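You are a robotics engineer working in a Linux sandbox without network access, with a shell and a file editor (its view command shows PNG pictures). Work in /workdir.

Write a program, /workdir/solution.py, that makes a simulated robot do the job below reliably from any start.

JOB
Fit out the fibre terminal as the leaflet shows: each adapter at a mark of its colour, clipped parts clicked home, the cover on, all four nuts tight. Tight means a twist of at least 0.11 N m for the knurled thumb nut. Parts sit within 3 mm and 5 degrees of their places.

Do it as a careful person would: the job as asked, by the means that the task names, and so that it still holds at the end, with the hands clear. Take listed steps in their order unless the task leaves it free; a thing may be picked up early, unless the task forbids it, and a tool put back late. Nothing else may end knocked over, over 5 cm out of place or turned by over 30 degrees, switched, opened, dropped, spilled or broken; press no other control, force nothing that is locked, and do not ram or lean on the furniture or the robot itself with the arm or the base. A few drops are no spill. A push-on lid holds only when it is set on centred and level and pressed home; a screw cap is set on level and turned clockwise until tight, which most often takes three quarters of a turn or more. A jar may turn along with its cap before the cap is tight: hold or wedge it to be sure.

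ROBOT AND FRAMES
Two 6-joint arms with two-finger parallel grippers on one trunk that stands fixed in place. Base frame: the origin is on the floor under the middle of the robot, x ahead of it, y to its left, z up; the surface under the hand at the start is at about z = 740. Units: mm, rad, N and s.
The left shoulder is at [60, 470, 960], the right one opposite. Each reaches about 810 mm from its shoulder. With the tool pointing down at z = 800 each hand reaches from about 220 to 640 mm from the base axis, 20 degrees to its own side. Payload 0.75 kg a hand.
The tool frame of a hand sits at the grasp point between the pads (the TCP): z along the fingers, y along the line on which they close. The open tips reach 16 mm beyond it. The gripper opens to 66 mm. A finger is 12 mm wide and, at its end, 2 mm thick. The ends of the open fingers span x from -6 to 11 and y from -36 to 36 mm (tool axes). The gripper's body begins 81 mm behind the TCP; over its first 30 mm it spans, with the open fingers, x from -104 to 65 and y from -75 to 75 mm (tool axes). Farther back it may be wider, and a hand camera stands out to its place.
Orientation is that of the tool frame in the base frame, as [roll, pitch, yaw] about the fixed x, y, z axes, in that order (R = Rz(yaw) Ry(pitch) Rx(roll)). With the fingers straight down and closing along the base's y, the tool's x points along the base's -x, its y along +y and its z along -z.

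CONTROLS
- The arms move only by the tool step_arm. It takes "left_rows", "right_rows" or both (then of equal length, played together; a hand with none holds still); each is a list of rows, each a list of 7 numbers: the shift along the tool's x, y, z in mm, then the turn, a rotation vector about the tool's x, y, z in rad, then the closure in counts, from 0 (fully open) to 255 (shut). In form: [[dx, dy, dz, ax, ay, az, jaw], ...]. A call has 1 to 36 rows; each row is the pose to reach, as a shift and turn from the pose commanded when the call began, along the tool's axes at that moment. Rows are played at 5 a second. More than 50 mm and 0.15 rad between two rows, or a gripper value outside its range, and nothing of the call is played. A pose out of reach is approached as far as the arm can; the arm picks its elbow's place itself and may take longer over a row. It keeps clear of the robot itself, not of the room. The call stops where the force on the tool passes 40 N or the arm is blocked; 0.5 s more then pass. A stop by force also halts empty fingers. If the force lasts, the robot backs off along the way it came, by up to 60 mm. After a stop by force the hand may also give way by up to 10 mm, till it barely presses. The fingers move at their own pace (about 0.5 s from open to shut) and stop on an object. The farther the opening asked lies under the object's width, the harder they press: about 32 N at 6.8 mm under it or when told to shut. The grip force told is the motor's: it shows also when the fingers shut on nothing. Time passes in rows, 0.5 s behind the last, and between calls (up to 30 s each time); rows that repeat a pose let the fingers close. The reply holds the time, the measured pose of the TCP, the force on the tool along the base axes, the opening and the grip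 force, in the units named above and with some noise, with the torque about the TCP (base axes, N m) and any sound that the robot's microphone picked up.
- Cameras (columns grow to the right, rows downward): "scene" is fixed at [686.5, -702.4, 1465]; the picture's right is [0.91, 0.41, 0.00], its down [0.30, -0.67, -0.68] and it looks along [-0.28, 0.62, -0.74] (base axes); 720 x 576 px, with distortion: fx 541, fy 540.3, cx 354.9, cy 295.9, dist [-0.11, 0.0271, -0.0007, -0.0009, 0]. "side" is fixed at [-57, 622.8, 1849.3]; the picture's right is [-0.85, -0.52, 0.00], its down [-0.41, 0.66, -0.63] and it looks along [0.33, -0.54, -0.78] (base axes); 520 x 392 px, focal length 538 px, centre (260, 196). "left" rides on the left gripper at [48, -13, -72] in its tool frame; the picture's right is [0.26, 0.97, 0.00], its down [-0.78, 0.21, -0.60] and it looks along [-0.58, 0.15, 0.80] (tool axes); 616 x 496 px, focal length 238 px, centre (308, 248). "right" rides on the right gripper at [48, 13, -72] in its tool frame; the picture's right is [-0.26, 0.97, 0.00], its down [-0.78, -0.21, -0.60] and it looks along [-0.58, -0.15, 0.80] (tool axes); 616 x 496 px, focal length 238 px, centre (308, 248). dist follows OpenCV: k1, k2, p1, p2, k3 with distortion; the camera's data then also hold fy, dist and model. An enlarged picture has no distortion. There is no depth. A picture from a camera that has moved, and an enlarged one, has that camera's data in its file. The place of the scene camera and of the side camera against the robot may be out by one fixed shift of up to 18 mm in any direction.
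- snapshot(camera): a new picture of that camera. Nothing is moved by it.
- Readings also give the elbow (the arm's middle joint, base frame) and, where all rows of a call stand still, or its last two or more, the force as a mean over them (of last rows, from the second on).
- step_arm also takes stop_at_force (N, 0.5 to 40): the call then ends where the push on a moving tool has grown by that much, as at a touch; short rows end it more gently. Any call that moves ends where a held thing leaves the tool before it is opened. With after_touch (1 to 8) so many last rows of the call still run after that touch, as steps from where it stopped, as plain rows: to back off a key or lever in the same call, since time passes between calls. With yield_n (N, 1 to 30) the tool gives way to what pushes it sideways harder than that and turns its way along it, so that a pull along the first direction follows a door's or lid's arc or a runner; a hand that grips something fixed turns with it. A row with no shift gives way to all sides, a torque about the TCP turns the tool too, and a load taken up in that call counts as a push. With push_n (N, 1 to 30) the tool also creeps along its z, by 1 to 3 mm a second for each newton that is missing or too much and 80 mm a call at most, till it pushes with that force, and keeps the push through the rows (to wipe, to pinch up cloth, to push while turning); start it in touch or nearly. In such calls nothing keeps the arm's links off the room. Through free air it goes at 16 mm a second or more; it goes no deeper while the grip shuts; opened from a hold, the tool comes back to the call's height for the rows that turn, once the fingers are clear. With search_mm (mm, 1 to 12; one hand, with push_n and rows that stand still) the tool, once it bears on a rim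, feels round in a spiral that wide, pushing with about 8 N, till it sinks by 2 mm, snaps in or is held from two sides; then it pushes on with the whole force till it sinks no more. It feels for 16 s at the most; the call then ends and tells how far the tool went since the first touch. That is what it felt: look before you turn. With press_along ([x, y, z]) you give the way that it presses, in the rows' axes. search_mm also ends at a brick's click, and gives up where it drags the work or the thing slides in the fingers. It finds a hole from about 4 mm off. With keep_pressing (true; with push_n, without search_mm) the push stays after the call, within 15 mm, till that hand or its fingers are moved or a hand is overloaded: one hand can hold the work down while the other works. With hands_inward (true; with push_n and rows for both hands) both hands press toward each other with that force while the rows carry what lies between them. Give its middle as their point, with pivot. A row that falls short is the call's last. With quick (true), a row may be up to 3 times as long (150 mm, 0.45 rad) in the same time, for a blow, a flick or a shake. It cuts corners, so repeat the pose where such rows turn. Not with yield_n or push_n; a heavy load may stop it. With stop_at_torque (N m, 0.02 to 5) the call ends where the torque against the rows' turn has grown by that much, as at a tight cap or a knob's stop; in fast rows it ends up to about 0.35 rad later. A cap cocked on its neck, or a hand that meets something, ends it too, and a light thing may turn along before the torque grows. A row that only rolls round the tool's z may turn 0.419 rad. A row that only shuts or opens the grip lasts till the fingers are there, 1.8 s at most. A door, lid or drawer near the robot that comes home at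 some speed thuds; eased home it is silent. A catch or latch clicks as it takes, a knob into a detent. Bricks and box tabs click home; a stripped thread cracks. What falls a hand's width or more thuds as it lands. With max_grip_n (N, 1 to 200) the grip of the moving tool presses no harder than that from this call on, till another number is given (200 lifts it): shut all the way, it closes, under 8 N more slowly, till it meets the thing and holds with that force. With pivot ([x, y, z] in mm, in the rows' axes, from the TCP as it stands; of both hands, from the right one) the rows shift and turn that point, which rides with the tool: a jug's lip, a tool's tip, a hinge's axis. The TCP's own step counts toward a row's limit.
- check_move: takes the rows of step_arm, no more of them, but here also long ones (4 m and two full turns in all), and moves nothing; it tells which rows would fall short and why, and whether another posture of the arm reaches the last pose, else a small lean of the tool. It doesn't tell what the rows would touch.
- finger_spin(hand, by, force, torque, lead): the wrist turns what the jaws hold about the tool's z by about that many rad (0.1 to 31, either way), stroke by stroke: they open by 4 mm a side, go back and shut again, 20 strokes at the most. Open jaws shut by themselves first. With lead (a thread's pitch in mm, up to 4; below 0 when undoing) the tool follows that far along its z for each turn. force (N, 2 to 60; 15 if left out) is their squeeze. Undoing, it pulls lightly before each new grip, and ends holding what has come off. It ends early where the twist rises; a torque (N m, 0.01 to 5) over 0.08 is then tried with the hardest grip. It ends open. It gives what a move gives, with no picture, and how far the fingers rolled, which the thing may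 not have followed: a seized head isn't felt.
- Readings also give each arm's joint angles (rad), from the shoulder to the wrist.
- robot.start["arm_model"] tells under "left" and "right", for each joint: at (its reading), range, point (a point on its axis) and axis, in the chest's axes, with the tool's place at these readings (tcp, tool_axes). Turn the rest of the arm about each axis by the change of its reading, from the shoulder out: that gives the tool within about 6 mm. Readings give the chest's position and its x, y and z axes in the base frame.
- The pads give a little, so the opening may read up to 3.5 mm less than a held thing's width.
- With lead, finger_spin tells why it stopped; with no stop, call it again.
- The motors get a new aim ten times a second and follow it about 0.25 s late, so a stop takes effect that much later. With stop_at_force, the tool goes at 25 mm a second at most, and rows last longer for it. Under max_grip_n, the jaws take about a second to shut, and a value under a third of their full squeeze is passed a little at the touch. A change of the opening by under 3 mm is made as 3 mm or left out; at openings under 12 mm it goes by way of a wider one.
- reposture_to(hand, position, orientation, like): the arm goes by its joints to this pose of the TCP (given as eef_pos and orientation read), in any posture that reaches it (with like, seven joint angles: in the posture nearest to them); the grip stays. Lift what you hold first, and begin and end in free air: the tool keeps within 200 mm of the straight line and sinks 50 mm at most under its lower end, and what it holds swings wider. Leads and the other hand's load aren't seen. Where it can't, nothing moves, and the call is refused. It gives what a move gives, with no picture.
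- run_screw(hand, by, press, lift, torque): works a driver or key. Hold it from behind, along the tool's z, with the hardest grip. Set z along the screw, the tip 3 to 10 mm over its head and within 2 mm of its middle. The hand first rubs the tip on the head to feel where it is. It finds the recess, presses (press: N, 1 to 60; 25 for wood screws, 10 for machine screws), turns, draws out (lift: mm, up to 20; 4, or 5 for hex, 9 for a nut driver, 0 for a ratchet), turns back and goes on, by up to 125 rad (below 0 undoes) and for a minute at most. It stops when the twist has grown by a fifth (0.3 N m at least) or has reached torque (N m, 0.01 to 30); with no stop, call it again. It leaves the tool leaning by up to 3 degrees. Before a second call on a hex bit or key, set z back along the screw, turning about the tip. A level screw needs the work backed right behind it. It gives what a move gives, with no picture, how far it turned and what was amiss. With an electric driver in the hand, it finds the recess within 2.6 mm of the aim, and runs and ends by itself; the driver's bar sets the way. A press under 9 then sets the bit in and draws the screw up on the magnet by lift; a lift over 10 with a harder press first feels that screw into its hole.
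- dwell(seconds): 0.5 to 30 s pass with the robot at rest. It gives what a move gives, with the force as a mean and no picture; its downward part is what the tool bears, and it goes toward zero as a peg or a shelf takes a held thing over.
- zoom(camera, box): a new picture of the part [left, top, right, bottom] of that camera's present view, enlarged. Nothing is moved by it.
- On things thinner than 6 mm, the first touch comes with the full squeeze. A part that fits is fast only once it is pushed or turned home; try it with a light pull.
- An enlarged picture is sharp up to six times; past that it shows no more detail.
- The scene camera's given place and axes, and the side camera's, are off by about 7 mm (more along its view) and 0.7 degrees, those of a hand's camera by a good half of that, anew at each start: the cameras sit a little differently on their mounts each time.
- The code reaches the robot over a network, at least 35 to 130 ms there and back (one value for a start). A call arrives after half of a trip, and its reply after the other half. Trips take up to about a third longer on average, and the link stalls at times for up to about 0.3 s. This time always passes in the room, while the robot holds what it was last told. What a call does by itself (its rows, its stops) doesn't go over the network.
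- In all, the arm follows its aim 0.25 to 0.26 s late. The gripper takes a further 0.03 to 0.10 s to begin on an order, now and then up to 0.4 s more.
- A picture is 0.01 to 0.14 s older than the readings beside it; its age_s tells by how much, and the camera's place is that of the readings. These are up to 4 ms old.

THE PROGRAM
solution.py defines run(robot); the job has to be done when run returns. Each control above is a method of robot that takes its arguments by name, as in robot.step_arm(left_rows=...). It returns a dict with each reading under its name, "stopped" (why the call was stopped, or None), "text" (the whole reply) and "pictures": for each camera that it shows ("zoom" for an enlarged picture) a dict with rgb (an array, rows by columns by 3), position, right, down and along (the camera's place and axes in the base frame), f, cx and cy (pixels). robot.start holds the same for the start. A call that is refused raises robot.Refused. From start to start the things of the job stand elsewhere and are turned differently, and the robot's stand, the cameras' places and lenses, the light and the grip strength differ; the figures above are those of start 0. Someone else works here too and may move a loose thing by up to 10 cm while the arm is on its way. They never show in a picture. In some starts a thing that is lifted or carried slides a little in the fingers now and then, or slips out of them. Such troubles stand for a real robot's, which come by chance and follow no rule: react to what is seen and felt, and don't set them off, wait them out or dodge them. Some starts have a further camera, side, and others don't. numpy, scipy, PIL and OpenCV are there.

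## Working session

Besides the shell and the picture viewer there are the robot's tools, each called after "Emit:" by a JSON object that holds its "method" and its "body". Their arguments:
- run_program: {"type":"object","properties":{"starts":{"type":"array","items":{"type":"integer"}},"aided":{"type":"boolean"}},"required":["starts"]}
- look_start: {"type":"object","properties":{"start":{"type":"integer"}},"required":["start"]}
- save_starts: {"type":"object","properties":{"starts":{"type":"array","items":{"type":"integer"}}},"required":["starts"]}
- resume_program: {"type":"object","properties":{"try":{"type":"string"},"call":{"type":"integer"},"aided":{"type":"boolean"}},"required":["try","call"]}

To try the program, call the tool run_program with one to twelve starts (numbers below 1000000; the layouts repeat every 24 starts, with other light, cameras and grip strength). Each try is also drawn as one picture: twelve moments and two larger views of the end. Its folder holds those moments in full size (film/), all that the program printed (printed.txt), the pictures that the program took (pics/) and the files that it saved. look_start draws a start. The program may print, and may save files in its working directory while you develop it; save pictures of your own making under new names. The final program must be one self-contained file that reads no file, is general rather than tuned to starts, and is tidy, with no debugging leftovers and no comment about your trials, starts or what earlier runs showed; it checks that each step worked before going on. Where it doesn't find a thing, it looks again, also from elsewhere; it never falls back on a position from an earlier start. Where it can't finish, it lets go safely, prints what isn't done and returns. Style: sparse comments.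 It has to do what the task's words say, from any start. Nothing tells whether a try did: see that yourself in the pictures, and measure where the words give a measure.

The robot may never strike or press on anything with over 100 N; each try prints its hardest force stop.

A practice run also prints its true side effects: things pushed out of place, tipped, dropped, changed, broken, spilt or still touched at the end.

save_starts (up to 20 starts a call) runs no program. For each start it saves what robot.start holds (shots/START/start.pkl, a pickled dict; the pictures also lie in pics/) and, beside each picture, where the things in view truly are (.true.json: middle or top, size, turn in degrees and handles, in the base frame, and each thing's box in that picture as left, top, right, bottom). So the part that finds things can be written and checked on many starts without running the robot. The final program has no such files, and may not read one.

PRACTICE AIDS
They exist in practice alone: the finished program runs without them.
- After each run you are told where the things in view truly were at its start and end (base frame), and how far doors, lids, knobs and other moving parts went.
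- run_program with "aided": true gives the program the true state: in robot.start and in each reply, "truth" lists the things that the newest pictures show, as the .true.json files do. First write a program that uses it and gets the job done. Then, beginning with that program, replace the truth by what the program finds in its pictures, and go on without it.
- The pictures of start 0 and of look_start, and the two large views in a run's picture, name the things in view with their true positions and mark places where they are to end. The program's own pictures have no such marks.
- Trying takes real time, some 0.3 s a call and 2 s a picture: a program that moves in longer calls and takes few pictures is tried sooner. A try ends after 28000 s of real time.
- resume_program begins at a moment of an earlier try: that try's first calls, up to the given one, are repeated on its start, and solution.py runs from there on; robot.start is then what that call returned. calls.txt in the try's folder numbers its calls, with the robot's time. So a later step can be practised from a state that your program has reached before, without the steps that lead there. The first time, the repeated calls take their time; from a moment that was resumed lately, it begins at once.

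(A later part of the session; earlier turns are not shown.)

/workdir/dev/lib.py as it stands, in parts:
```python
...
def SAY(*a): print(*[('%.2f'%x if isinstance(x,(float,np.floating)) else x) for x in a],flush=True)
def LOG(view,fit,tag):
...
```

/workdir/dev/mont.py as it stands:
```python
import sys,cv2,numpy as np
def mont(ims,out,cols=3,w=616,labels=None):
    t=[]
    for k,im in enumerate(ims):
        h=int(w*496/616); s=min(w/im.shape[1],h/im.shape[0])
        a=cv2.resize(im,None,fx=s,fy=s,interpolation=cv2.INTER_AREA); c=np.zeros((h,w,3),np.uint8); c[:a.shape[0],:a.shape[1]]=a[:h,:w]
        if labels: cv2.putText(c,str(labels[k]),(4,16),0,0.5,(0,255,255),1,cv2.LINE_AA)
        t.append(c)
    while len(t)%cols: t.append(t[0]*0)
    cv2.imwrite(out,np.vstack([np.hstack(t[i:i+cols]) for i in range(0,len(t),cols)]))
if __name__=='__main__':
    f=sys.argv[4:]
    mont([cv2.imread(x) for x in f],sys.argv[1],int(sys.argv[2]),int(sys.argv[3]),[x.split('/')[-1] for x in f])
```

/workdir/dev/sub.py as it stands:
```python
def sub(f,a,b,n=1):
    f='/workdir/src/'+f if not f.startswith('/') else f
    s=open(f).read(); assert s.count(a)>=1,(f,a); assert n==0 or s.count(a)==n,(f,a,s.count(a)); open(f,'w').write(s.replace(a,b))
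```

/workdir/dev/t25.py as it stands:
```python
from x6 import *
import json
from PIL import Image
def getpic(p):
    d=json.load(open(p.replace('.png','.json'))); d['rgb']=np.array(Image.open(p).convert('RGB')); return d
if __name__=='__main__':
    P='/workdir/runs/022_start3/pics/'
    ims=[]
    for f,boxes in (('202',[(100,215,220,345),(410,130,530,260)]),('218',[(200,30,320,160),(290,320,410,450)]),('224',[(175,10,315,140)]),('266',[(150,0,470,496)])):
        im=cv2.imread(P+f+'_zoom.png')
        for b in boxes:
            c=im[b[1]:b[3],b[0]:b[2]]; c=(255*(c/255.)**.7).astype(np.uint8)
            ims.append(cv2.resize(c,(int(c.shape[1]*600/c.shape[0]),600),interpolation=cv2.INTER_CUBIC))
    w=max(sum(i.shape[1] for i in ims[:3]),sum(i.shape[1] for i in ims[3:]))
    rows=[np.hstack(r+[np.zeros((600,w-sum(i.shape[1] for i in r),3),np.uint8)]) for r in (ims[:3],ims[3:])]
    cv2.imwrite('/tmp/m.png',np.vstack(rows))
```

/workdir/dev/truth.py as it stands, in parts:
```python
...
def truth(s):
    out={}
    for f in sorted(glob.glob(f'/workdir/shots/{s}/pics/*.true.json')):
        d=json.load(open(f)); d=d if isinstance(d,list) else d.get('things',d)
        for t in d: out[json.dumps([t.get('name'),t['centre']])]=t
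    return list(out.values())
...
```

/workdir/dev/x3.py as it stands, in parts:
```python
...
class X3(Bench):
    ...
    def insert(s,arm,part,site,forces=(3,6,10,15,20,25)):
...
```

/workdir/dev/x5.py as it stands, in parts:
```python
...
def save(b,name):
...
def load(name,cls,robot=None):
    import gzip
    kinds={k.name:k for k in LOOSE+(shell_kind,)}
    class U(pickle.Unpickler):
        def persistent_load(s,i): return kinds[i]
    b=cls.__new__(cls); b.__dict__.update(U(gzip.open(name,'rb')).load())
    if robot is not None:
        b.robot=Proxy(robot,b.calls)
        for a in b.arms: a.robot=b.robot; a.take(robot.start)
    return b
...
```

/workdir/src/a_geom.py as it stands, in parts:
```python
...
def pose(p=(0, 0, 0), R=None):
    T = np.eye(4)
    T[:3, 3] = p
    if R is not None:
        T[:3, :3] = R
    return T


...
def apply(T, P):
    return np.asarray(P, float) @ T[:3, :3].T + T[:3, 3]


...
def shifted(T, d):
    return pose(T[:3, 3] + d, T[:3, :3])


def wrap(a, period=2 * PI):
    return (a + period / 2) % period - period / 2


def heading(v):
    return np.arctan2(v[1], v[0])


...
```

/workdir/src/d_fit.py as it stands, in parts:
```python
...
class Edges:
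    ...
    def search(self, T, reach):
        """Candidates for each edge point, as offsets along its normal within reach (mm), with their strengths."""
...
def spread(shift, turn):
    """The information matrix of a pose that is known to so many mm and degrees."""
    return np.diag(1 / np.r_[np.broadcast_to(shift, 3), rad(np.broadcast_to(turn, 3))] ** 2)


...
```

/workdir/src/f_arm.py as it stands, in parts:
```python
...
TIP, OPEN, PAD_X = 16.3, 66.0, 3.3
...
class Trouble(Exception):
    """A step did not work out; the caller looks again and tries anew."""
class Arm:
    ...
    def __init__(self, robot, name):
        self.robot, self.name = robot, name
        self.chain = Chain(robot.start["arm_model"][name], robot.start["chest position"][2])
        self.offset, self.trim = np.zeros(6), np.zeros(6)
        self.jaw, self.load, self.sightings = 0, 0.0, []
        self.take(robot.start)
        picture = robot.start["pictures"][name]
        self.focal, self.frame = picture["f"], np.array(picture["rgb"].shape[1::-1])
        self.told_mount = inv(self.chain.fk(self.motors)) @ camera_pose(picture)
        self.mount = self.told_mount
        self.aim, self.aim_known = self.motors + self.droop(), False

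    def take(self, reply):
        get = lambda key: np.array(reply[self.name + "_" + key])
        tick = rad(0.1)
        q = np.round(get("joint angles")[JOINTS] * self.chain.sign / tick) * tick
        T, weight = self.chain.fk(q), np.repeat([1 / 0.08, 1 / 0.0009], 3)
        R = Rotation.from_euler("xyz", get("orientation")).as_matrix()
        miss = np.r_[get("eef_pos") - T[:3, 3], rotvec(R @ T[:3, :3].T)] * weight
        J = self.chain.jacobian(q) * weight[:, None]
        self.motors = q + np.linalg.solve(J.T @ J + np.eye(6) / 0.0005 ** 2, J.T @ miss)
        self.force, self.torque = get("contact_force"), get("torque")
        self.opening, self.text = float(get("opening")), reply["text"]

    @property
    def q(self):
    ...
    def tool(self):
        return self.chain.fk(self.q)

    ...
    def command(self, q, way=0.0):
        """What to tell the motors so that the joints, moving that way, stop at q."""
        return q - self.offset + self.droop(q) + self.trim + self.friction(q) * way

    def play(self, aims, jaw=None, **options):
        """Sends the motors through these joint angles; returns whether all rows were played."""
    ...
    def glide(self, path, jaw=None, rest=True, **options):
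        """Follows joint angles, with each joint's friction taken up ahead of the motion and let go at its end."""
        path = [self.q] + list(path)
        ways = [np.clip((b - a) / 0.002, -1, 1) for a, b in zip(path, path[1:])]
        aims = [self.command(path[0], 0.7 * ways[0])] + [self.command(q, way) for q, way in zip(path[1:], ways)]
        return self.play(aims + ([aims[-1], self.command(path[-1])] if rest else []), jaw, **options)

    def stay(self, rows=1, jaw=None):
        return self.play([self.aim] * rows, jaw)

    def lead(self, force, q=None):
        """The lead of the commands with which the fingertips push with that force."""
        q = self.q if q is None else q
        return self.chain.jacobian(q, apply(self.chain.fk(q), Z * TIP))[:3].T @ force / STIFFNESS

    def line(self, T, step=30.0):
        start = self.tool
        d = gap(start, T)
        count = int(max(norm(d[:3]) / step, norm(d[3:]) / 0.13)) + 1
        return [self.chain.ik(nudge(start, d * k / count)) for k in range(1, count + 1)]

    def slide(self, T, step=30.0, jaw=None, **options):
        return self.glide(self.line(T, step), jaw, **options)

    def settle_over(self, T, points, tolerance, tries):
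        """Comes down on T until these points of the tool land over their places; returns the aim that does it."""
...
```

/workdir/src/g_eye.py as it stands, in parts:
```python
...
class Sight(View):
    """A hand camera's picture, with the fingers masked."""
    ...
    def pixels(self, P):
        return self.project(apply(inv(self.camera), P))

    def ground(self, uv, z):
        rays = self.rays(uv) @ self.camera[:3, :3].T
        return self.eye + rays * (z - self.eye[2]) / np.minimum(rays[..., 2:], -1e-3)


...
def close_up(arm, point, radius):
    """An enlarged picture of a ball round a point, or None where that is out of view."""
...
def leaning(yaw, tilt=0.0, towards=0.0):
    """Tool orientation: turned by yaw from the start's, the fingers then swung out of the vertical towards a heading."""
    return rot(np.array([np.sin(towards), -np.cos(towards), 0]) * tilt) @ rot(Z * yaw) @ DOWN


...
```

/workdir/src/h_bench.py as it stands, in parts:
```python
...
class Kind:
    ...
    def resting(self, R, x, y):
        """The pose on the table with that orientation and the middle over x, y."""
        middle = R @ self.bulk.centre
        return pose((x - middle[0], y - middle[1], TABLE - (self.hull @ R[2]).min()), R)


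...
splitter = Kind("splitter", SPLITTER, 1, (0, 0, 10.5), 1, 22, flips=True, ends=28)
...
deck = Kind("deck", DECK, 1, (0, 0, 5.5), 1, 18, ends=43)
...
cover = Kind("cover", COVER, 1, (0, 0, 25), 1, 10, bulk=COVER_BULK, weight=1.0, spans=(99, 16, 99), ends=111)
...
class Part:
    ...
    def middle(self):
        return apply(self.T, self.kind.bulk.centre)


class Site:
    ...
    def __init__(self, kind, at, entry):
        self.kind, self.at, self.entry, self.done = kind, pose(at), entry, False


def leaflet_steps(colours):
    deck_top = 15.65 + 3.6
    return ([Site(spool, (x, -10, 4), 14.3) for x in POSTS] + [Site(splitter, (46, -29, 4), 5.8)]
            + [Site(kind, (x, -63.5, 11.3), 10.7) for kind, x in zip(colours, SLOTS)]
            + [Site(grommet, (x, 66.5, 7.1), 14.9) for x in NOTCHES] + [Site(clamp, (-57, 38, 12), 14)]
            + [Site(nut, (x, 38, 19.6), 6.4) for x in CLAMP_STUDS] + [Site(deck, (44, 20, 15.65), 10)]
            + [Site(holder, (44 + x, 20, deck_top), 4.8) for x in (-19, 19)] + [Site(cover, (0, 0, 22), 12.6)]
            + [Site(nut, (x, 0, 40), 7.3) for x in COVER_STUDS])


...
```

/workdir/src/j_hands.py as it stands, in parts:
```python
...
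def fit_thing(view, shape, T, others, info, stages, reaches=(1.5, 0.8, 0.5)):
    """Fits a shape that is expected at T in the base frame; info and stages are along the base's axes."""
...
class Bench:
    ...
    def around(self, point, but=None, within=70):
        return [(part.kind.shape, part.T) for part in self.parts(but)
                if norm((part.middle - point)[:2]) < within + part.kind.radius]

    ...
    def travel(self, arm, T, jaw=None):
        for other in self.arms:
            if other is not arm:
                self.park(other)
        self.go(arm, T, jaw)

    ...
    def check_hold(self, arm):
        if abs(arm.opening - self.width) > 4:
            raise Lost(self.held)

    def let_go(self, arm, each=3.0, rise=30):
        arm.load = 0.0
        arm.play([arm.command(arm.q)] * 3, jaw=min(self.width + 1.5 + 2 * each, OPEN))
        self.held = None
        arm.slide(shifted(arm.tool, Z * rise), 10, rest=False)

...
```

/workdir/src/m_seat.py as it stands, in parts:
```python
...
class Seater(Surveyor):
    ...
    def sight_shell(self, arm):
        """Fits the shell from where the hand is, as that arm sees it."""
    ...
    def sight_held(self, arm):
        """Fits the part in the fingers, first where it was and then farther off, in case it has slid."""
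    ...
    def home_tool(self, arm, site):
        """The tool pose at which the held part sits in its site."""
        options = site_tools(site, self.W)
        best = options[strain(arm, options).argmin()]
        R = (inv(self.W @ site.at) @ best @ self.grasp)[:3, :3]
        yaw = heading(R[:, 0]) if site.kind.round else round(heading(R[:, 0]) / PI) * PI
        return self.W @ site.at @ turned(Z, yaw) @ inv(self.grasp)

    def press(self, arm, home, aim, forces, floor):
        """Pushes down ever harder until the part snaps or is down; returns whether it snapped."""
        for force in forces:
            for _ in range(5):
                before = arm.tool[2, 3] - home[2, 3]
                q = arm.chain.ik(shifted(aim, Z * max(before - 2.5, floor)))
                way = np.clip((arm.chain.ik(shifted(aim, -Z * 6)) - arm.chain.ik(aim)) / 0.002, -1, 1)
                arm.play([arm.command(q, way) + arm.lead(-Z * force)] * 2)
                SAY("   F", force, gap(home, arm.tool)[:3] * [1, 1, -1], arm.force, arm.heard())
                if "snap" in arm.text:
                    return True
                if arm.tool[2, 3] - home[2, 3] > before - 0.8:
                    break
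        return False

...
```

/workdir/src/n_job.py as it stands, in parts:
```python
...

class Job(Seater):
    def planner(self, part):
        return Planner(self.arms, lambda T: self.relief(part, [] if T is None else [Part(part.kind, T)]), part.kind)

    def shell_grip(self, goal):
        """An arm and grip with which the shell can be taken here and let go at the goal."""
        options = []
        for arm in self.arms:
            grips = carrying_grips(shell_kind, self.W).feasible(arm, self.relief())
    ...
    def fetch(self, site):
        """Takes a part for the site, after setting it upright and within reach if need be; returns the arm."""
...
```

View /tmp/m.jpg

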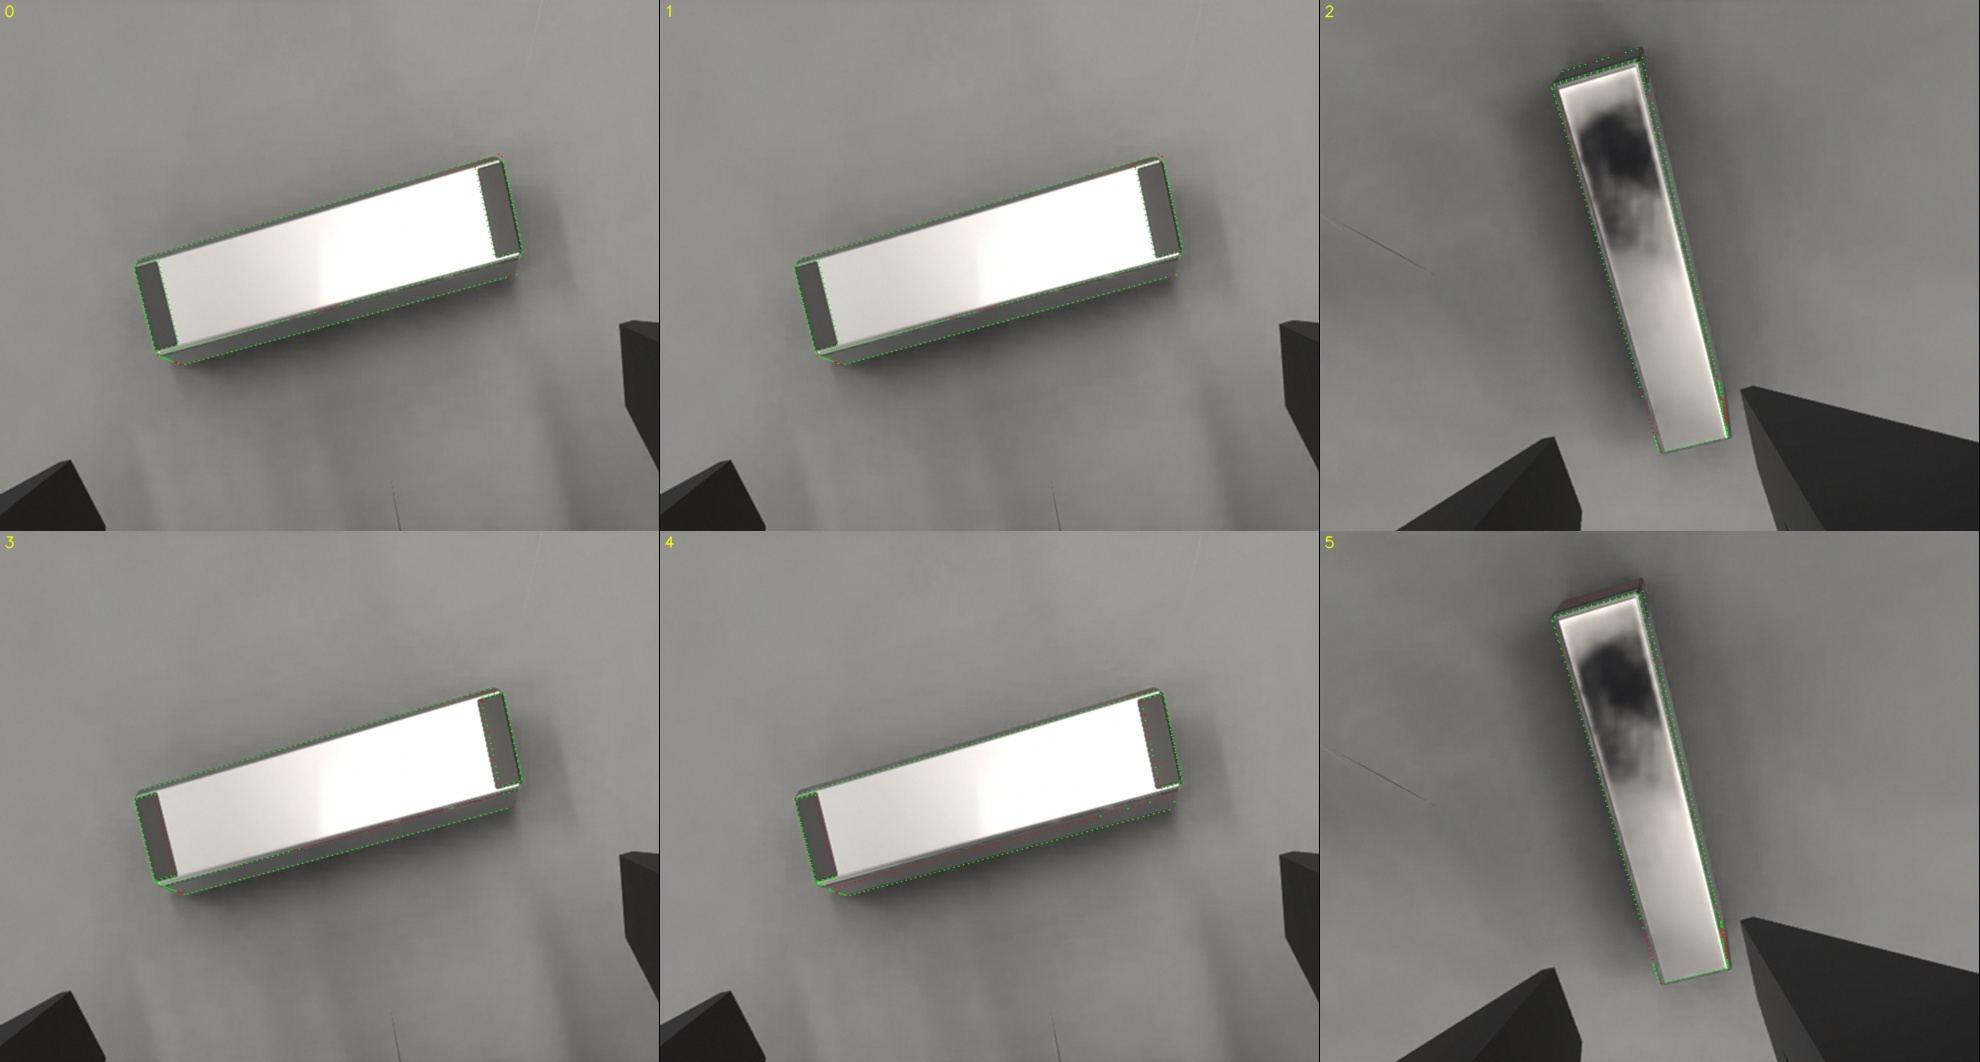

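```bash
cd /workdir/dev && python3 - <<'E'
from sub import sub
sub('f_arm.py','self.jaw, self.load, self.sightings = 0, 0.0, []','self.jaw, self.load, self.sightings, self.snaps = 0, 0.0, [], 0')
sub('f_arm.py','''float(get("opening")), reply["text"]
''','''float(get("opening")), reply["text"]
        self.snaps += "snap" in self.text
''')
s=open('/workdir/src/m_seat.py').read()
i=s.index('    def press(')
s=s[:i]+'''    def push(self, arm, aim, force, aside=np.zeros(3)):
        """The command that bears down with that force from a little under the tool's present height."""
        sunk = shifted(aim, aside + Z * (arm.tool[2, 3] - 2.5 - aim[2, 3]))
        way = np.clip((arm.chain.ik(shifted(aim, 2 * aside - Z * 6)) - arm.chain.ik(aim)) / 0.002, -1, 1)
        return arm.command(arm.chain.ik(sunk), way) + arm.lead(-Z * force)

    def press(self, arm, home, aim, most):
        """Pushes down ever harder, rocking where the part sticks, until it snaps; returns whether it did."""
        snaps, height = arm.snaps, lambda: arm.tool[2, 3] - home[2, 3]
        for force in np.arange(4, most + 1, 4):
            for _ in range(5):
                before = height()
                arm.play([self.push(arm, aim, force)] * 2)
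                SAY("   F", force, gap(home, arm.tool)[:3] * [1, 1, -1], arm.force, arm.heard())
                if arm.snaps > snaps:
                    return True
                if height() > before - 0.8:
                    break
            if force in (4, 12) and height() > (2.0 if force == 4 else 0.5):
                ways = [0 * X] + [3.5 * sign * self.W[:3, k] for k in (0, 1) for sign in (1, -1)]
                arm.play([self.push(arm, aim, force, way) for way in ways[::-1] for _ in range(3)])
                SAY("   rock", gap(home, arm.tool)[:3] * [1, 1, -1], arm.force, arm.heard())
        return arm.snaps > snaps

    def enter(self, arm, site):
        """Lowers the held part until it is in its guides; returns the tool's home pose and the aim for it."""
        kind = site.kind
        bite = 1.0 if kind is nut else 1.5 if kind is splitter else 2.5
        self.travel(arm, shifted(self.home_tool(arm, site), Z * (site.entry + 10)))
        for attempt in range(8):
            self.check_hold(arm)
            self.sight_shell(arm)
            self.sight_held(arm)
            home = self.home_tool(arm, site)
            guided = apply(self.grasp, kind.guided)
            aim = arm.settle_over(shifted(home, Z * (site.entry + 3)), guided, 0.6, 5)
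            aim = shifted(aim, -Z * (site.entry + 3))
            arm.glide([arm.chain.ik(shifted(aim, Z * (site.entry + h))) for h in (1, -1, -bite - 0.5, -bite - 2)], rest=False)
            SAY("  tap", gap(home, arm.tool)[:3] * [1, 1, -1], "entry", site.entry, arm.force, arm.heard())
            if arm.tool[2, 3] - home[2, 3] > site.entry - bite:
                arm.play([self.push(arm, aim, 2)] * 2)
                SAY("  tap2", gap(home, arm.tool)[:3] * [1, 1, -1])
            miss = norm((apply(arm.tool, guided) - apply(home, guided))[:, :2], axis=1).max()
            if arm.tool[2, 3] - home[2, 3] < site.entry - bite or miss < 0.7:
                return home, aim
            arm.slide(shifted(home, Z * (site.entry + 10)), 6)
        raise Trouble("the " + kind.name + " does not go in")


# ---------------------------------------------------------------- nuts

PITCH, THREAD, STROKE, TWIST = 0.8, 4.8, 2.8, 0.15
NUT_GRIP = np.array([0.8, 0, TIP + 7.5])  # the nut's foot in the tool's frame
NUT_JAW = 27.0


class Fitter(Seater):
    def round_nut(self, arm, at, roll):
        """Joint angles that put the upright fingers round a nut, with the wrist rolled so."""
        R = leaning(0)
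        for _ in range(3):
            q = arm.chain.ik(pose(at - R @ NUT_GRIP, R))
            R = R @ rot(Z * wrap(roll - q[5]))
        return q

    def sight_nut(self, arm, at):
        view = close_up(arm, at + Z * 7, 18)
        stages = (((2, 2, 0.5), 0.1, 0.001, 1.2), ((0.6, 0.6, 0.3), 0.1, 0.001, 0.6))
        fit = view and fit_thing(view, NUT, pose(at), self.around(at), spread((4, 4, 0.5), 0.5), stages)
        if not fit or fit.support < 0.65:
            raise Trouble("the nut is not on its stud")
        LOG(view, fit, "nut")
        SAY("  nut %.2f" % fit.support, fit.world[:3, 3] - at, "in tool", apply(inv(view.tool), fit.world[:3, 3]))
        return np.r_[fit.world[:2, 3], at[2]]

    def regrip(self, arm, at):
        """Rolls the open fingers back and shuts them on the nut that stands about there."""
        arm.glide([self.round_nut(arm, at, arm.q[5])])
        arm.play([np.r_[arm.aim[:5], -STROKE - arm.offset[5]]])
        at = self.sight_nut(arm, at)
        for _ in range(3):
            if (np.abs(apply(inv(arm.tool), at) - NUT_GRIP) < (1.0, 1.5, 1.5)).all():
                break
            arm.glide([self.round_nut(arm, at, -STROKE)])
        arm.stay(3, jaw=0)
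        if abs(arm.opening - 17) > 2.5:
            arm.stay(2, jaw=NUT_JAW)
            raise Trouble("the fingers missed the nut")
        return at

    def stroke(self, arm, at, by, step, force, lean):
        """Turns the gripped nut and lets go; returns how far it turned, whether it held, and the nut's drift."""
        start, grip = arm.q, apply(inv(arm.tool), at) * [1, 0, 1]
        aim = arm.command(arm.chain.ik(shifted(arm.tool, lean))) + arm.lead(-Z * force)
        rolls = np.linspace(0, by, int(by / step) + 2)
        stopped = not arm.play([aim + np.eye(6)[5] * a for a in rolls], stop_at_torque=TWIST)
        tight = stopped and "torque" in arm.stop and arm.opening > 14
        drift = (apply(arm.tool, grip) - apply(arm.chain.fk(start), grip)) * [1, 1, 0]
        turn = arm.q[5] - start[5]
        SAY("stroke %.2f" % turn, tight, drift, "F", arm.force, "T", arm.torque, arm.opening, arm.heard())
        arm.play([arm.command(arm.q)] * 3, jaw=NUT_JAW)
        return turn, tight, drift

    def tighten(self, arm, site):
        """Screws a nut down that sits on its stud between the fingers, until the twist holds twice running."""
        at, lean, held, force = apply(self.W, site.at[:3, 3]), np.zeros(3), 0, 6
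        seat, full = at[2], THREAD / PITCH * 2 * PI
        while held < 2 and site.turn < 2 * full:
            at[2] = seat + max(THREAD * (1 - site.turn / full), 0)
            at, free = self.regrip(arm, at), full - 1.2 - site.turn
            if free > 0.5:
                turn, tight, drift = self.stroke(arm, at, min(free, 2 * STROKE), 0.25, 0, lean)
                lean = lean - 0.6 * drift
            else:
                self.sight_shell(arm)
                before = self.W
                turn, tight, drift = self.stroke(arm, at, 1.4, 0.05, force, lean)
                self.sight_shell(arm)
                if abs(gap(before, self.W)[5]) > 0.06:
                    force = min(force + 6, 24)
                SAY("   shell turned", gap(before, self.W)[5])
            at, held, site.turn = at + drift, (held + 1) * tight, site.turn + turn
            SAY("   turn", site.turn, "lean", lean)
        if held < 2 or site.turn < 0.8 * full:
            raise Trouble("the nut does not come tight")
'''
open('/workdir/src/m_seat.py','w').write(s)
sub('f_arm.py','''        self.snaps += "snap" in self.text
''','''        self.stop = str(reply.get("stopped") or "")
        self.snaps += "snap" in self.text
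''')
sub('h_bench.py','self.kind, self.at, self.entry, self.done = kind, pose(at), entry, False','self.kind, self.at, self.entry = kind, pose(at), entry\n        self.done, self.turn = False, 0.0')
sub('h_bench.py','(x, 38, 19.6), 6.4','(x, 38, 20), 6.0')
sub('n_job.py','class Job(Seater)','class Job(Fitter)')
E
cat > x6.py <<'E'
from x5 import *
from truth import truth
class X(Job):
    def verify(s,arm,site):
        s.sight_shell(arm); k=site.kind; T=s.W@site.at; v=close_up(arm,apply(T,k.shape.centre),k.radius+6)
        g=fit_thing(v,k.shape,T,s.around(T[:3,3]),spread((1,1,3),4),((.6,2,.012,.8),)); LOG(v,g,'seat'); SAY('  seat %.2f'%g.support,gap(T,g.world)*[1,1,1,57,57,57])
    def install(s,site):
        arm=s.fetch(site); home,aim=s.enter(arm,site); part=s.held
        if site.kind is nut:
            site.turn,_,_=s.stroke(arm,apply(arm.tool,s.grasp[:3,3]),STROKE-arm.q[5],0.25,2,np.zeros(3))
            s.held=None; s.loose.remove(part); s.sight_shell(arm)
            s.tighten(arm,site); arm.slide(shifted(arm.tool,Z*30),10)
        else:
            s.press(arm,home,aim,site.kind.push)
            s.let_go(arm); s.loose.remove(part)
        s.verify(arm,site); site.done=True
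def orient(b,start,kind,flip=()):
    G=[t for t in truth(start) if kind.name in t['name']]
    for i,p in enumerate([p for p in b.loose if p.kind is kind]):
        t=min(G,key=lambda t:norm(np.array(t['centre'])-p.middle))
        if np.cos(rad(t['yaw'])-heading(p.T[:3,0]))*(-1 if i in flip else 1)<0: p.T=kind.resting(rot(Z*PI)@p.T[:3,:3],*p.middle[:2])
        SAY('orient',kind.name,p.middle,i in flip)
def fresh(b):
    for a in b.arms: a.snaps=0
    old=b.sites; b.sites=leaflet_steps([s.kind for s in old[3:9]])
    for s,o in zip(b.sites,old): s.done=o.done
def steps(b,ks):
    try:
        for k in ks:
            site=b.sites[k]
            save(b,'s%02d.pkl'%k); SAY('=== site',k,site.kind.name,'call',b.robot.n,'t',b.robot.t,'real',time.time()%1e4)
            for i in range(4):
                try: b.install(site); break
                except Lost: raise
                except Trouble as e:
                    SAY('trouble',e)
                    if b.held: raise
    except Exception: traceback.print_exc(file=sys.stdout)
    print('\n'*1500)
E
sed -i 's/a.robot=b.robot; a.take(robot.start)/a.robot=b.robot; a.snaps=0; a.take(robot.start)/' x5.py
cat > ../solution.py <<'E'
import sys; sys.path.insert(0,'/workdir/dev')
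from x6 import *
def run(robot):
    b=load('/workdir/runs/021_start3/s02.pkl',X,robot); fresh(b)
    splitter.flips=False; splitter.push=deck.push=28; cover.push=16
    orient(b,3,splitter)
    steps(b,[2,14,15,17,18,19])
E
```

```text
(no output)
```

Emit:
{"method": "resume_program", "body": {"try": "021_start3", "call": 162}}

```text
start 3: the program ran to its end; ended at 614 s after 135 calls; force stops 1, the hardest at 44 N; side effects: none; picture: runs/029_start3/film.png
truly, at the start (base frame, mm): terminal shell middle [461.0, -176.0, 764.0], turned -91.0 degrees; cable clamp middle [581.0, 45.0, 744.0], turned 78.0 degrees; splice deck middle [483.0, 61.0, 745.0], turned 96.0 degrees; clear terminal cover middle [486.0, -431.0, 757.0], turned 173.0 degrees; blue adapter middle [410.0, -3.0, 745.0], turned -74.0 degrees; blue adapter middle [294.0, -266.0, 745.0], turned 46.0 degrees; green adapter middle [295.0, -133.0, 745.0], turned -126.0 degrees; green adapter middle [313.0, -457.0, 745.0], turned -3.0 degrees; blue adapter middle [278.0, -199.0, 745.0], turned -1.0 degrees; green adapter middle [344.0, -241.0, 745.0], turned 29.0 degrees; cable grommet middle [591.0, -125.0, 746.0], turned 147.0 degrees; cable grommet middle [324.0, -354.0, 746.0], turned 104.0 degrees; fibre spool middle [305.0, 98.0, 748.0], turned 164.0 degrees; fibre spool middle [385.0, 131.0, 748.0], turned 42.0 degrees; splitter module middle [326.0, -12.0, 746.0], turned -2.0 degrees; knurled thumb nut middle [620.0, -187.0, 747.0], turned 167.0 degrees
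truly, at the end (base frame, mm): terminal shell middle [440.0, -217.0, 764.0], turned -91.0 degrees; cable clamp middle [581.0, 45.0, 744.0], turned 78.0 degrees; splice deck middle [459.0, -261.0, 761.0], turned 89.0 degrees; clear terminal cover middle [440.0, -217.0, 779.0], turned -91.0 degrees; blue adapter middle [410.0, -3.0, 745.0], turned -74.0 degrees; blue adapter middle [294.0, -266.0, 745.0], turned 46.0 degrees; green adapter middle [295.0, -133.0, 745.0], turned -126.0 degrees; green adapter middle [313.0, -457.0, 745.0], turned -3.0 degrees; blue adapter middle [278.0, -199.0, 745.0], turned -1.0 degrees; green adapter middle [344.0, -241.0, 745.0], turned 29.0 degrees; cable grommet middle [591.0, -125.0, 746.0], turned 147.0 degrees; cable grommet middle [324.0, -354.0, 746.0], turned 104.0 degrees; fibre spool middle [431.0, -147.0, 753.0], turned -67.0 degrees; fibre spool middle [430.0, -191.0, 753.0], turned 176.0 degrees; splitter module middle [410.0, -267.0, 755.0], turned -92.0 degrees; knurled thumb nut middle [620.0, -187.0, 747.0], turned 167.0 degrees
  1.8 11.6] ['stops so far: 1, the hardest at 44 N']
   F 4 [ 0.53 -0.14  0.38] [ 0.8  0.6 14.6] ['stops so far: 1, the hardest at 44 N']
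   F 8 [ 0.46 -0.27  0.33] [-7.1 -5.2 16.1] ['stops so far: 1, the hardest at 44 N']
   F 12 [ 0.42 -0.31  0.29] [-2.8 -1.9 20.1] ['stops so far: 1, the hardest at 44 N']
   F 16 [ 0.56 -0.34  0.23] [-4.  -3.5 25. ] ['stops so far: 1, the hardest at 44 N']
  shell 0.55 [ 0.28 -0.22  0.27  0.01  0.03 -0.04]
Traceback (most recent call last):
  File "/workdir/dev/x6.py", line 33, in steps
    try: b.install(site); break
         ~~~~~~~~~^^^^^^
  File "/workdir/dev/x6.py", line 16, in install
    s.verify(arm,site); site.done=True
    ~~~~~~~~^^^^^^^^^^
  File "/workdir/dev/x6.py", line 5, in verify
    s.sight_shell(arm); k=site.kind; T=s.W@site.at; v=close_up(arm,apply(T,k.shape.centre),k.radius+6)
    ~~~~~~~~~~~~~^^^^^
  File "/workdir/src/m_seat.py", line 23, in sight_shell
    raise Lost(self.shell)
lib.Lost: the shell is not where it should be
```

```bash
cd /workdir && grep -v '^$' runs/029_start3/printed.txt | cut -c1-170 | grep -v -e dry -e down | head -230
```

```text
orient splitter [326.7  -11.47 746.  ] False
=== site 2 splitter call 162 t 0 real 7747.71
carry splitter 1 30.00 [308. -16.]
pick splitter right miss [-0.66 -0.79  0.13] z 0.43 change [-0.24 -0.    1.23]
  opening 54.80 56.00
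pick splitter right miss [ 0.15 -0.33  1.7 ] z -2.81 change [-0.88  0.54  0.  ]
  opening 10.90 12.00
  shell 0.84 [-0.01  0.29 -0.2  -0.06 -0.01 -0.05]
  held 0.79 0.90 [ 1.12  0.99 -0.17  1.11 -0.47 -0.03] [-5.45  3.62 -4.73  8.51 12.4   1.55]
  tap [-0.08  0.42  2.69] entry 5.80 [-1.3 -0.7  3.3] []
   F 4 [-0.33  0.12  2.28] [-2.2 -2.4 10.3] []
   rock [-0.33 -2.6  -2.3 ] [-4.2 -4.5  4.2] []
   F 8 [-0.18 -2.79 -3.23] [-0.6 -3.1 15.1] []
   F 8 [-0.2  -2.88 -3.28] [-0.4 -3.2 16.5] []
   F 12 [-0.27 -2.88 -3.42] [ 1.  -1.6 20.2] []
   F 16 [-0.14 -2.93 -3.51] [-5.9 -6.1 25.7] []
   F 20 [-0.22 -3.01 -3.6 ] [ 0.4 -2.9 29.9] []
   F 24 [-0.21 -3.12 -3.71] [ 1.2 -2.7 34.6] []
  [202 step_arm] stopped in row 2 (right hand): the force on the tool passed its limit at 44 N (the readings are from after the stop); the commanded pose is now the measu
   F 28 [-0.22 -2.79 -3.5 ] [-1.5 -0.1  1.9] ['stops so far: 1, the hardest at 44 N', 'stopped in row 2 (right hand): the force on the tool passed its limit at 44 N (the 
  shell 0.85 [ 0.01 -0.07 -0.04  0.04 -0.04  0.  ]
  seat 0.85 [-0.8   0.51 -7.18  0.3  -4.96  0.52]
=== site 14 deck call 207 t 454.50 real 7819.32
carry deck 1 -12.00 [332.  -4.]
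pick deck left miss [-0.03  1.26 -0.1 ] z -1.53 change [ 0.24 -0.77 -0.  ]
  opening 53.10 53.80
trouble the deck lies a little differently
pick deck right miss [1.31 0.3  1.39] z 0.53 change [-0.19 -0.09 -0.  ]
  opening 53.10 53.80
  shell 0.81 [-0.27 -0.03 -0.1  -0.07  0.15 -0.01]
  held 0.77 0.60 [ 0.16  0.19 -2.4   0.51  1.03 -0.  ] [-2.55 -0.79  2.08 -0.27  3.54  0.63]
  tap [ 0.23 -0.13  2.91] entry 10 [-4.5 -0.9  2.5] ['stops so far: 1, the hardest at 44 N']
   F 4 [-0.19 -0.8   1.77] [-7.6 -4.3 11.9] ['stops so far: 1, the hardest at 44 N']
   F 4 [-0.19 -0.8   1.77] [-6.8 -3.7 11.5] ['stops so far: 1, the hardest at 44 N']
   F 8 [-0.13 -0.95  1.71] [-6.8 -2.2 15.4] ['stops so far: 1, the hardest at 44 N']
   F 12 [-0.09 -1.06  1.68] [-2.7 -1.2 21.5] ['stops so far: 1, the hardest at 44 N']
   rock [-0.11 -1.11  1.49] [-5.6 -2.8 20.1] ['stops so far: 1, the hardest at 44 N']
   F 16 [-0.11 -1.1   1.4 ] [-2.9 -1.5 23.6] ['stops so far: 1, the hardest at 44 N']
   F 20 [ 0.   -1.17  1.49] [-4.3 -0.9 28.4] ['stops so far: 1, the hardest at 44 N']
   F 24 [ 0.   -1.17  1.49] [-3.9 -2.5 29.3] ['stops so far: 1, the hardest at 44 N']
   F 28 [-0.02 -1.2   1.37] [-1.4 -0.6 34.5] ['stops so far: 1, the hardest at 44 N']
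  shell 0.80 [ 0.08  0.17  0.05  0.04 -0.01 -0.01]
  seat 0.93 [-0.04 -0.    1.29  0.25 -0.39  0.04]
=== site 15 holder call 247 t 528.50 real 7883.47
pick holder right miss [1.14 0.31 0.08] z -0.18 change [0.4 0.2 0. ]
  opening 21.10 22.00
  shell 0.84 [-0.11 -0.14  0.1   0.17 -0.2   0.04]
  held 0.96 0.97 [ 1.15  0.15 -0.65  0.35  0.07  0.02] [ 1.52  0.03 -1.5   0.42 -0.11  0.09]
  tap [-0.25 -0.64  2.71] entry 4.80 [-2.5 -2.5  7.9] ['stops so far: 1, the hardest at 44 N']
  tap2 [-0.37 -1.17  2.38]
  shell 0.83 [ 0.07 -0.08 -0.11  0.17  0.12 -0.06]
  held 0.98 0.97 [ 0.21 -0.03 -0.43  0.19 -0.07  0.09] [ 0.41 -0.09 -0.87  0.23 -0.28  0.08]
  tap [-0.13 -0.58  2.25] entry 4.80 [-2.2 -1.4  6.5] ['stops so far: 1, the hardest at 44 N']
   F 4 [-0.24 -0.98  2.06] [ 1.7  1.4 11.7] ['stops so far: 1, the hardest at 44 N']
   rock [-0.52 -1.55  2.22] [-2.2 -1.3 11.3] ['stops so far: 1, the hardest at 44 N']
  [268 step_arm] None ['heard: snap', 'stops so far: 1, the hardest at 44 N']
   F 8 [-0.25 -1.06  1.14] [-2.4 -1.5 12.2] ['heard: snap', 'stops so far: 1, the hardest at 44 N']
  shell 0.82 [-0.15  0.08  0.21  0.   -0.11  0.03]
  seat 0.97 [ 0.05 -0.26  1.38 -0.48  0.26  0.45]
=== site 17 cover call 272 t 570.50 real 7930.75
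pick cover right miss [ 0.08  0.19 -0.59] z -1.28 change [ 0.88  0.82 -0.  ]
  opening 15.50 16.00
  shell 0.67 [-0.05  0.15 -0.01 -0.37  0.08  0.04]
  held 0.76 0.82 [ 0.18 -0.04 -0.15 -0.23  0.47  0.05] [ 0.13 -0.5   0.01 -1.67  0.55  0.06]
  tap [-0.73 -1.72 12.91] entry 12.60 [-0.8 -1.3  6.9] ['stops so far: 1, the hardest at 44 N']
  tap2 [ 0.72 -0.46  7.48]
   F 4 [ 0.74 -0.04  1.92] [-0.4  0.5  4. ] ['stops so far: 1, the hardest at 44 N']
   F 4 [ 0.57 -0.06  0.37] [ 2.7  1.8 11.6] ['stops so far: 1, the hardest at 44 N']
   F 4 [ 0.53 -0.14  0.38] [ 0.8  0.6 14.6] ['stops so far: 1, the hardest at 44 N']
   F 8 [ 0.46 -0.27  0.33] [-7.1 -5.2 16.1] ['stops so far: 1, the hardest at 44 N']
   F 12 [ 0.42 -0.31  0.29] [-2.8 -1.9 20.1] ['stops so far: 1, the hardest at 44 N']
   F 16 [ 0.56 -0.34  0.23] [-4.  -3.5 25. ] ['stops so far: 1, the hardest at 44 N']
  shell 0.55 [ 0.28 -0.22  0.27  0.01  0.03 -0.04]
Traceback (most recent call last):
  File "/workdir/dev/x6.py", line 33, in steps
    try: b.install(site); break
         ~~~~~~~~~^^^^^^
  File "/workdir/dev/x6.py", line 16, in install
    s.verify(arm,site); site.done=True
    ~~~~~~~~^^^^^^^^^^
  File "/workdir/dev/x6.py", line 5, in verify
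    s.sight_shell(arm); k=site.kind; T=s.W@site.at; v=close_up(arm,apply(T,k.shape.centre),k.radius+6)
    ~~~~~~~~~~~~~^^^^^
  File "/workdir/src/m_seat.py", line 23, in sight_shell
    raise Lost(self.shell)
lib.Lost: the shell is not where it should be
```

```bash
cd /workdir/dev && D=../runs/029_start3/dbg; ls $D | tail -3; python3 mont.py /tmp/m.jpg 3 616 $(ls $D/*.jpg | tail -4) $(ls $D/*.jpg | sed -n '4p;6p')
```

```text
022.jpg
023.jpg
024.jpg
```

View /tmp/m.jpg

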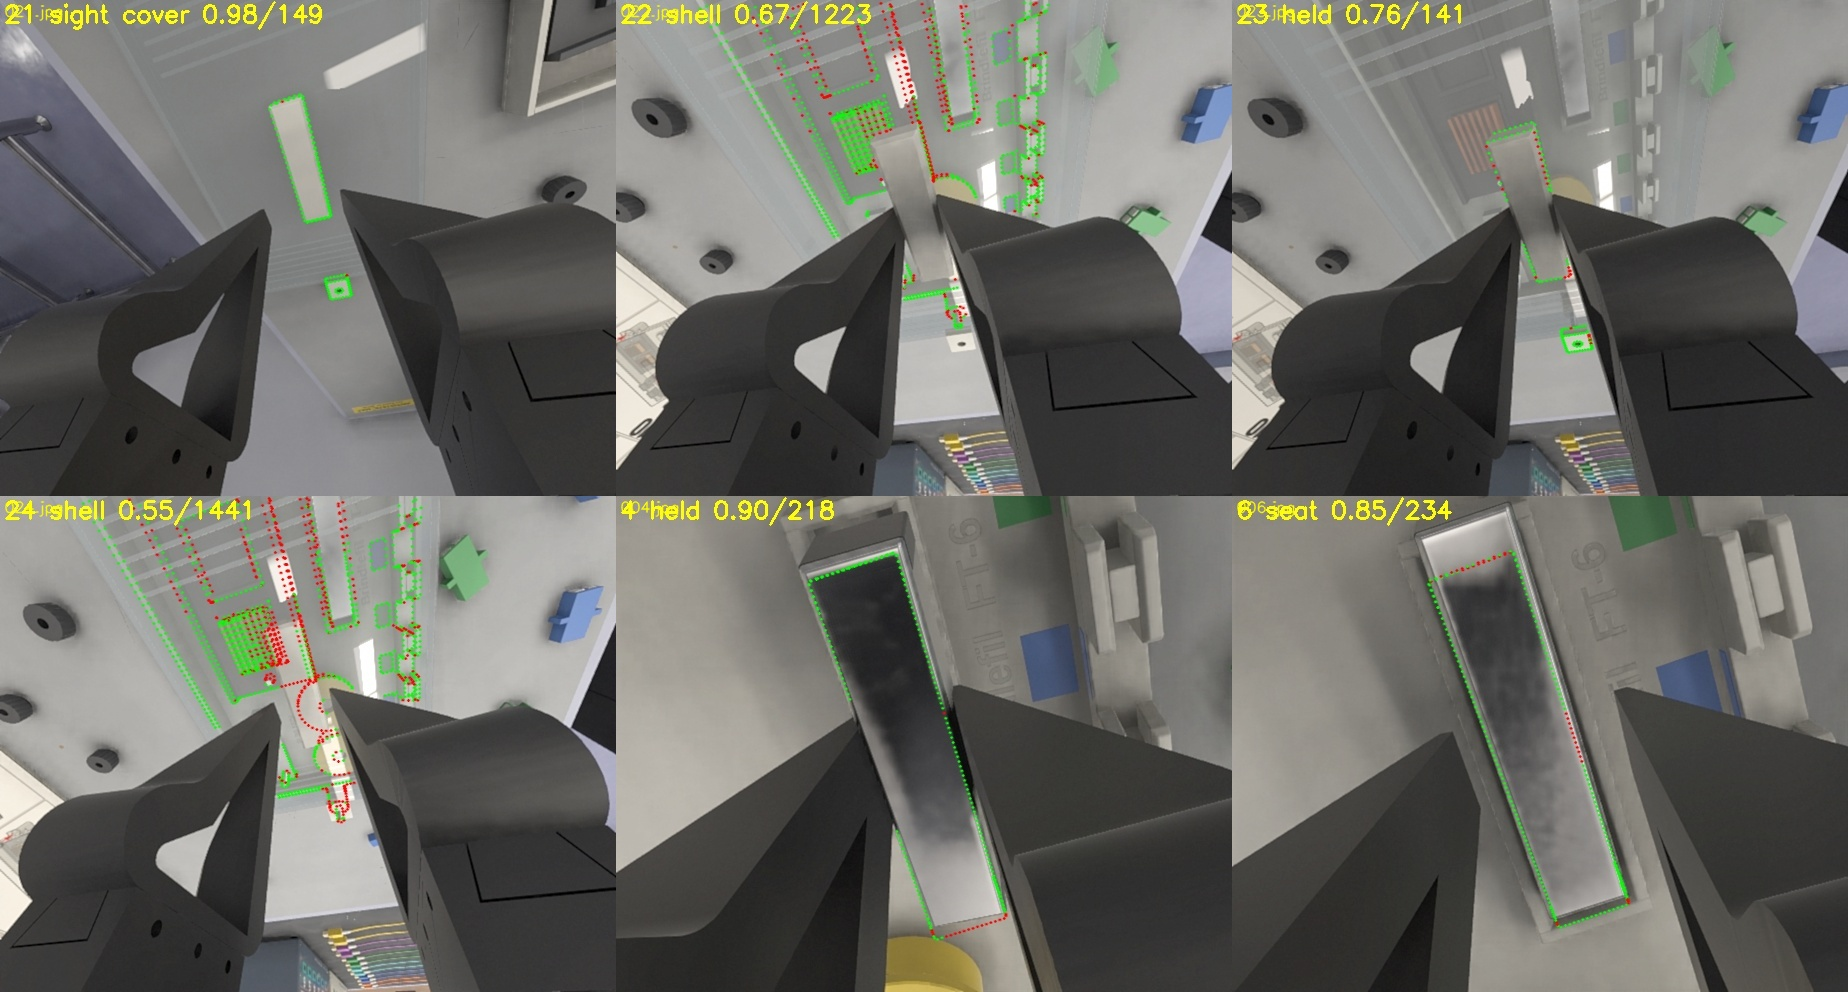

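```bash
cd /workdir && grep -H "^pick" runs/0[12]*/printed.txt | python3 -c "
import sys,re,collections
d=collections.defaultdict(list)
for l in sys.stdin:
    m=re.search(r'runs/(\d+)_start(\d+).*pick (.*) (left|right) miss.* z (\S+)',l)
    if m: d[m[3],m[4]].append((int(m[2]),float(m[5])))
for k in sorted(d): print(k,' '.join('%d:%.1f'%x for x in d[k]))
"
```

```text
('blue adapter', 'right') 3:-0.8 3:-0.5
('clamp', 'left') 3:-2.1 3:-2.2 3:-2.3 3:-2.3 3:-2.6
('clamp', 'right') 3:-0.6 3:-0.3 3:-0.3 3:-0.6
('cover', 'right') 3:-1.3
('deck', 'left') 3:-1.4 3:-1.5
('deck', 'right') 3:0.4 3:0.5
('green adapter', 'right') 3:-1.3 3:-1.2
('grommet', 'right') 3:-0.7 3:-0.6 3:-0.2 3:0.1 3:-0.9 3:-0.3 3:-0.4
('holder', 'right') 3:-0.2 3:-0.2
('nut', 'right') 3:-2.1 3:-1.3 3:-2.1 3:-2.3 3:-2.4 3:-2.2 3:-2.4 3:-1.7 3:-2.1
('shell', 'right') 3:-1.1 8:0.5 3:-1.0
('splitter', 'left') 3:0.3 3:0.4 3:0.1
('splitter', 'right') 3:-1.6 3:-0.2 3:-2.8 3:0.6 3:-1.8 3:0.4 3:-2.8
('spool', 'left') 3:0.4 3:-0.7 3:-1.0
('spool', 'right') 3:0.5 3:-0.2 3:0.0
```

```bash
cd /workdir/dev && cat > t27.py <<'E'
from t25 import *
b=load('/workdir/runs/021_start3/s02.pkl',X); arm=b.arms[0]
def sight(run,f,op):
    arm.opening=op; return Sight(arm,getpic('/workdir/runs/%s/pics/%s_zoom.png'%(run,f)))
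v=sight('022_start3','218',21)
c=v.ground(np.array([310,235.]),TABLE+14)
f=fit_thing(v,SPLITTER,splitter.resting(rot(Z*(heading(v.tool[:,0]))),*c[:2]),[],spread((6,6,.05),(.1,.1,12)),(((3,3,.01),(.1,.1,8),0,1.5),))
T=f.world; print(T[:3,3],f.support,apply(inv(T),v.eye))
x,y=np.meshgrid(np.arange(-32,32,.04),np.arange(9,-9,-.04)); P=apply(T,np.stack([x,y,0*x+14.3],-1))
im=cv2.remap(v.rgb[:,:,::-1].copy(),v.pixels(P).astype(np.float32),None,cv2.INTER_CUBIC)
for a in range(-32,33): cv2.line(im,(int((a+32)/.04),220),(int((a+32)/.04),230+10*(a%4==0)),(0,255,255))
for a in range(-9,10):
    for u in (200,1400): cv2.line(im,(u,int((9-a)/.04)),(u+8+10*(a%3==0),int((9-a)/.04)),(0,255,255))
cv2.imwrite('/tmp/m.png',im)
for s in range(20):
    print([(t['centre'][2],t['size'],t['foot_top_z']) for t in truth(s) if 'split' in t['name'] and t['tilt']<10],end='')
E
python3 t27.py
```

```text
[307.97 -15.38 739.99] 0.8109954605338775 [ 39.1  -13.65 147.14]
[][][][][][][][][][(747.0, [56.0, 12.0, 15.0], [740.0, 755.0])][][][][][][][][][][]
```

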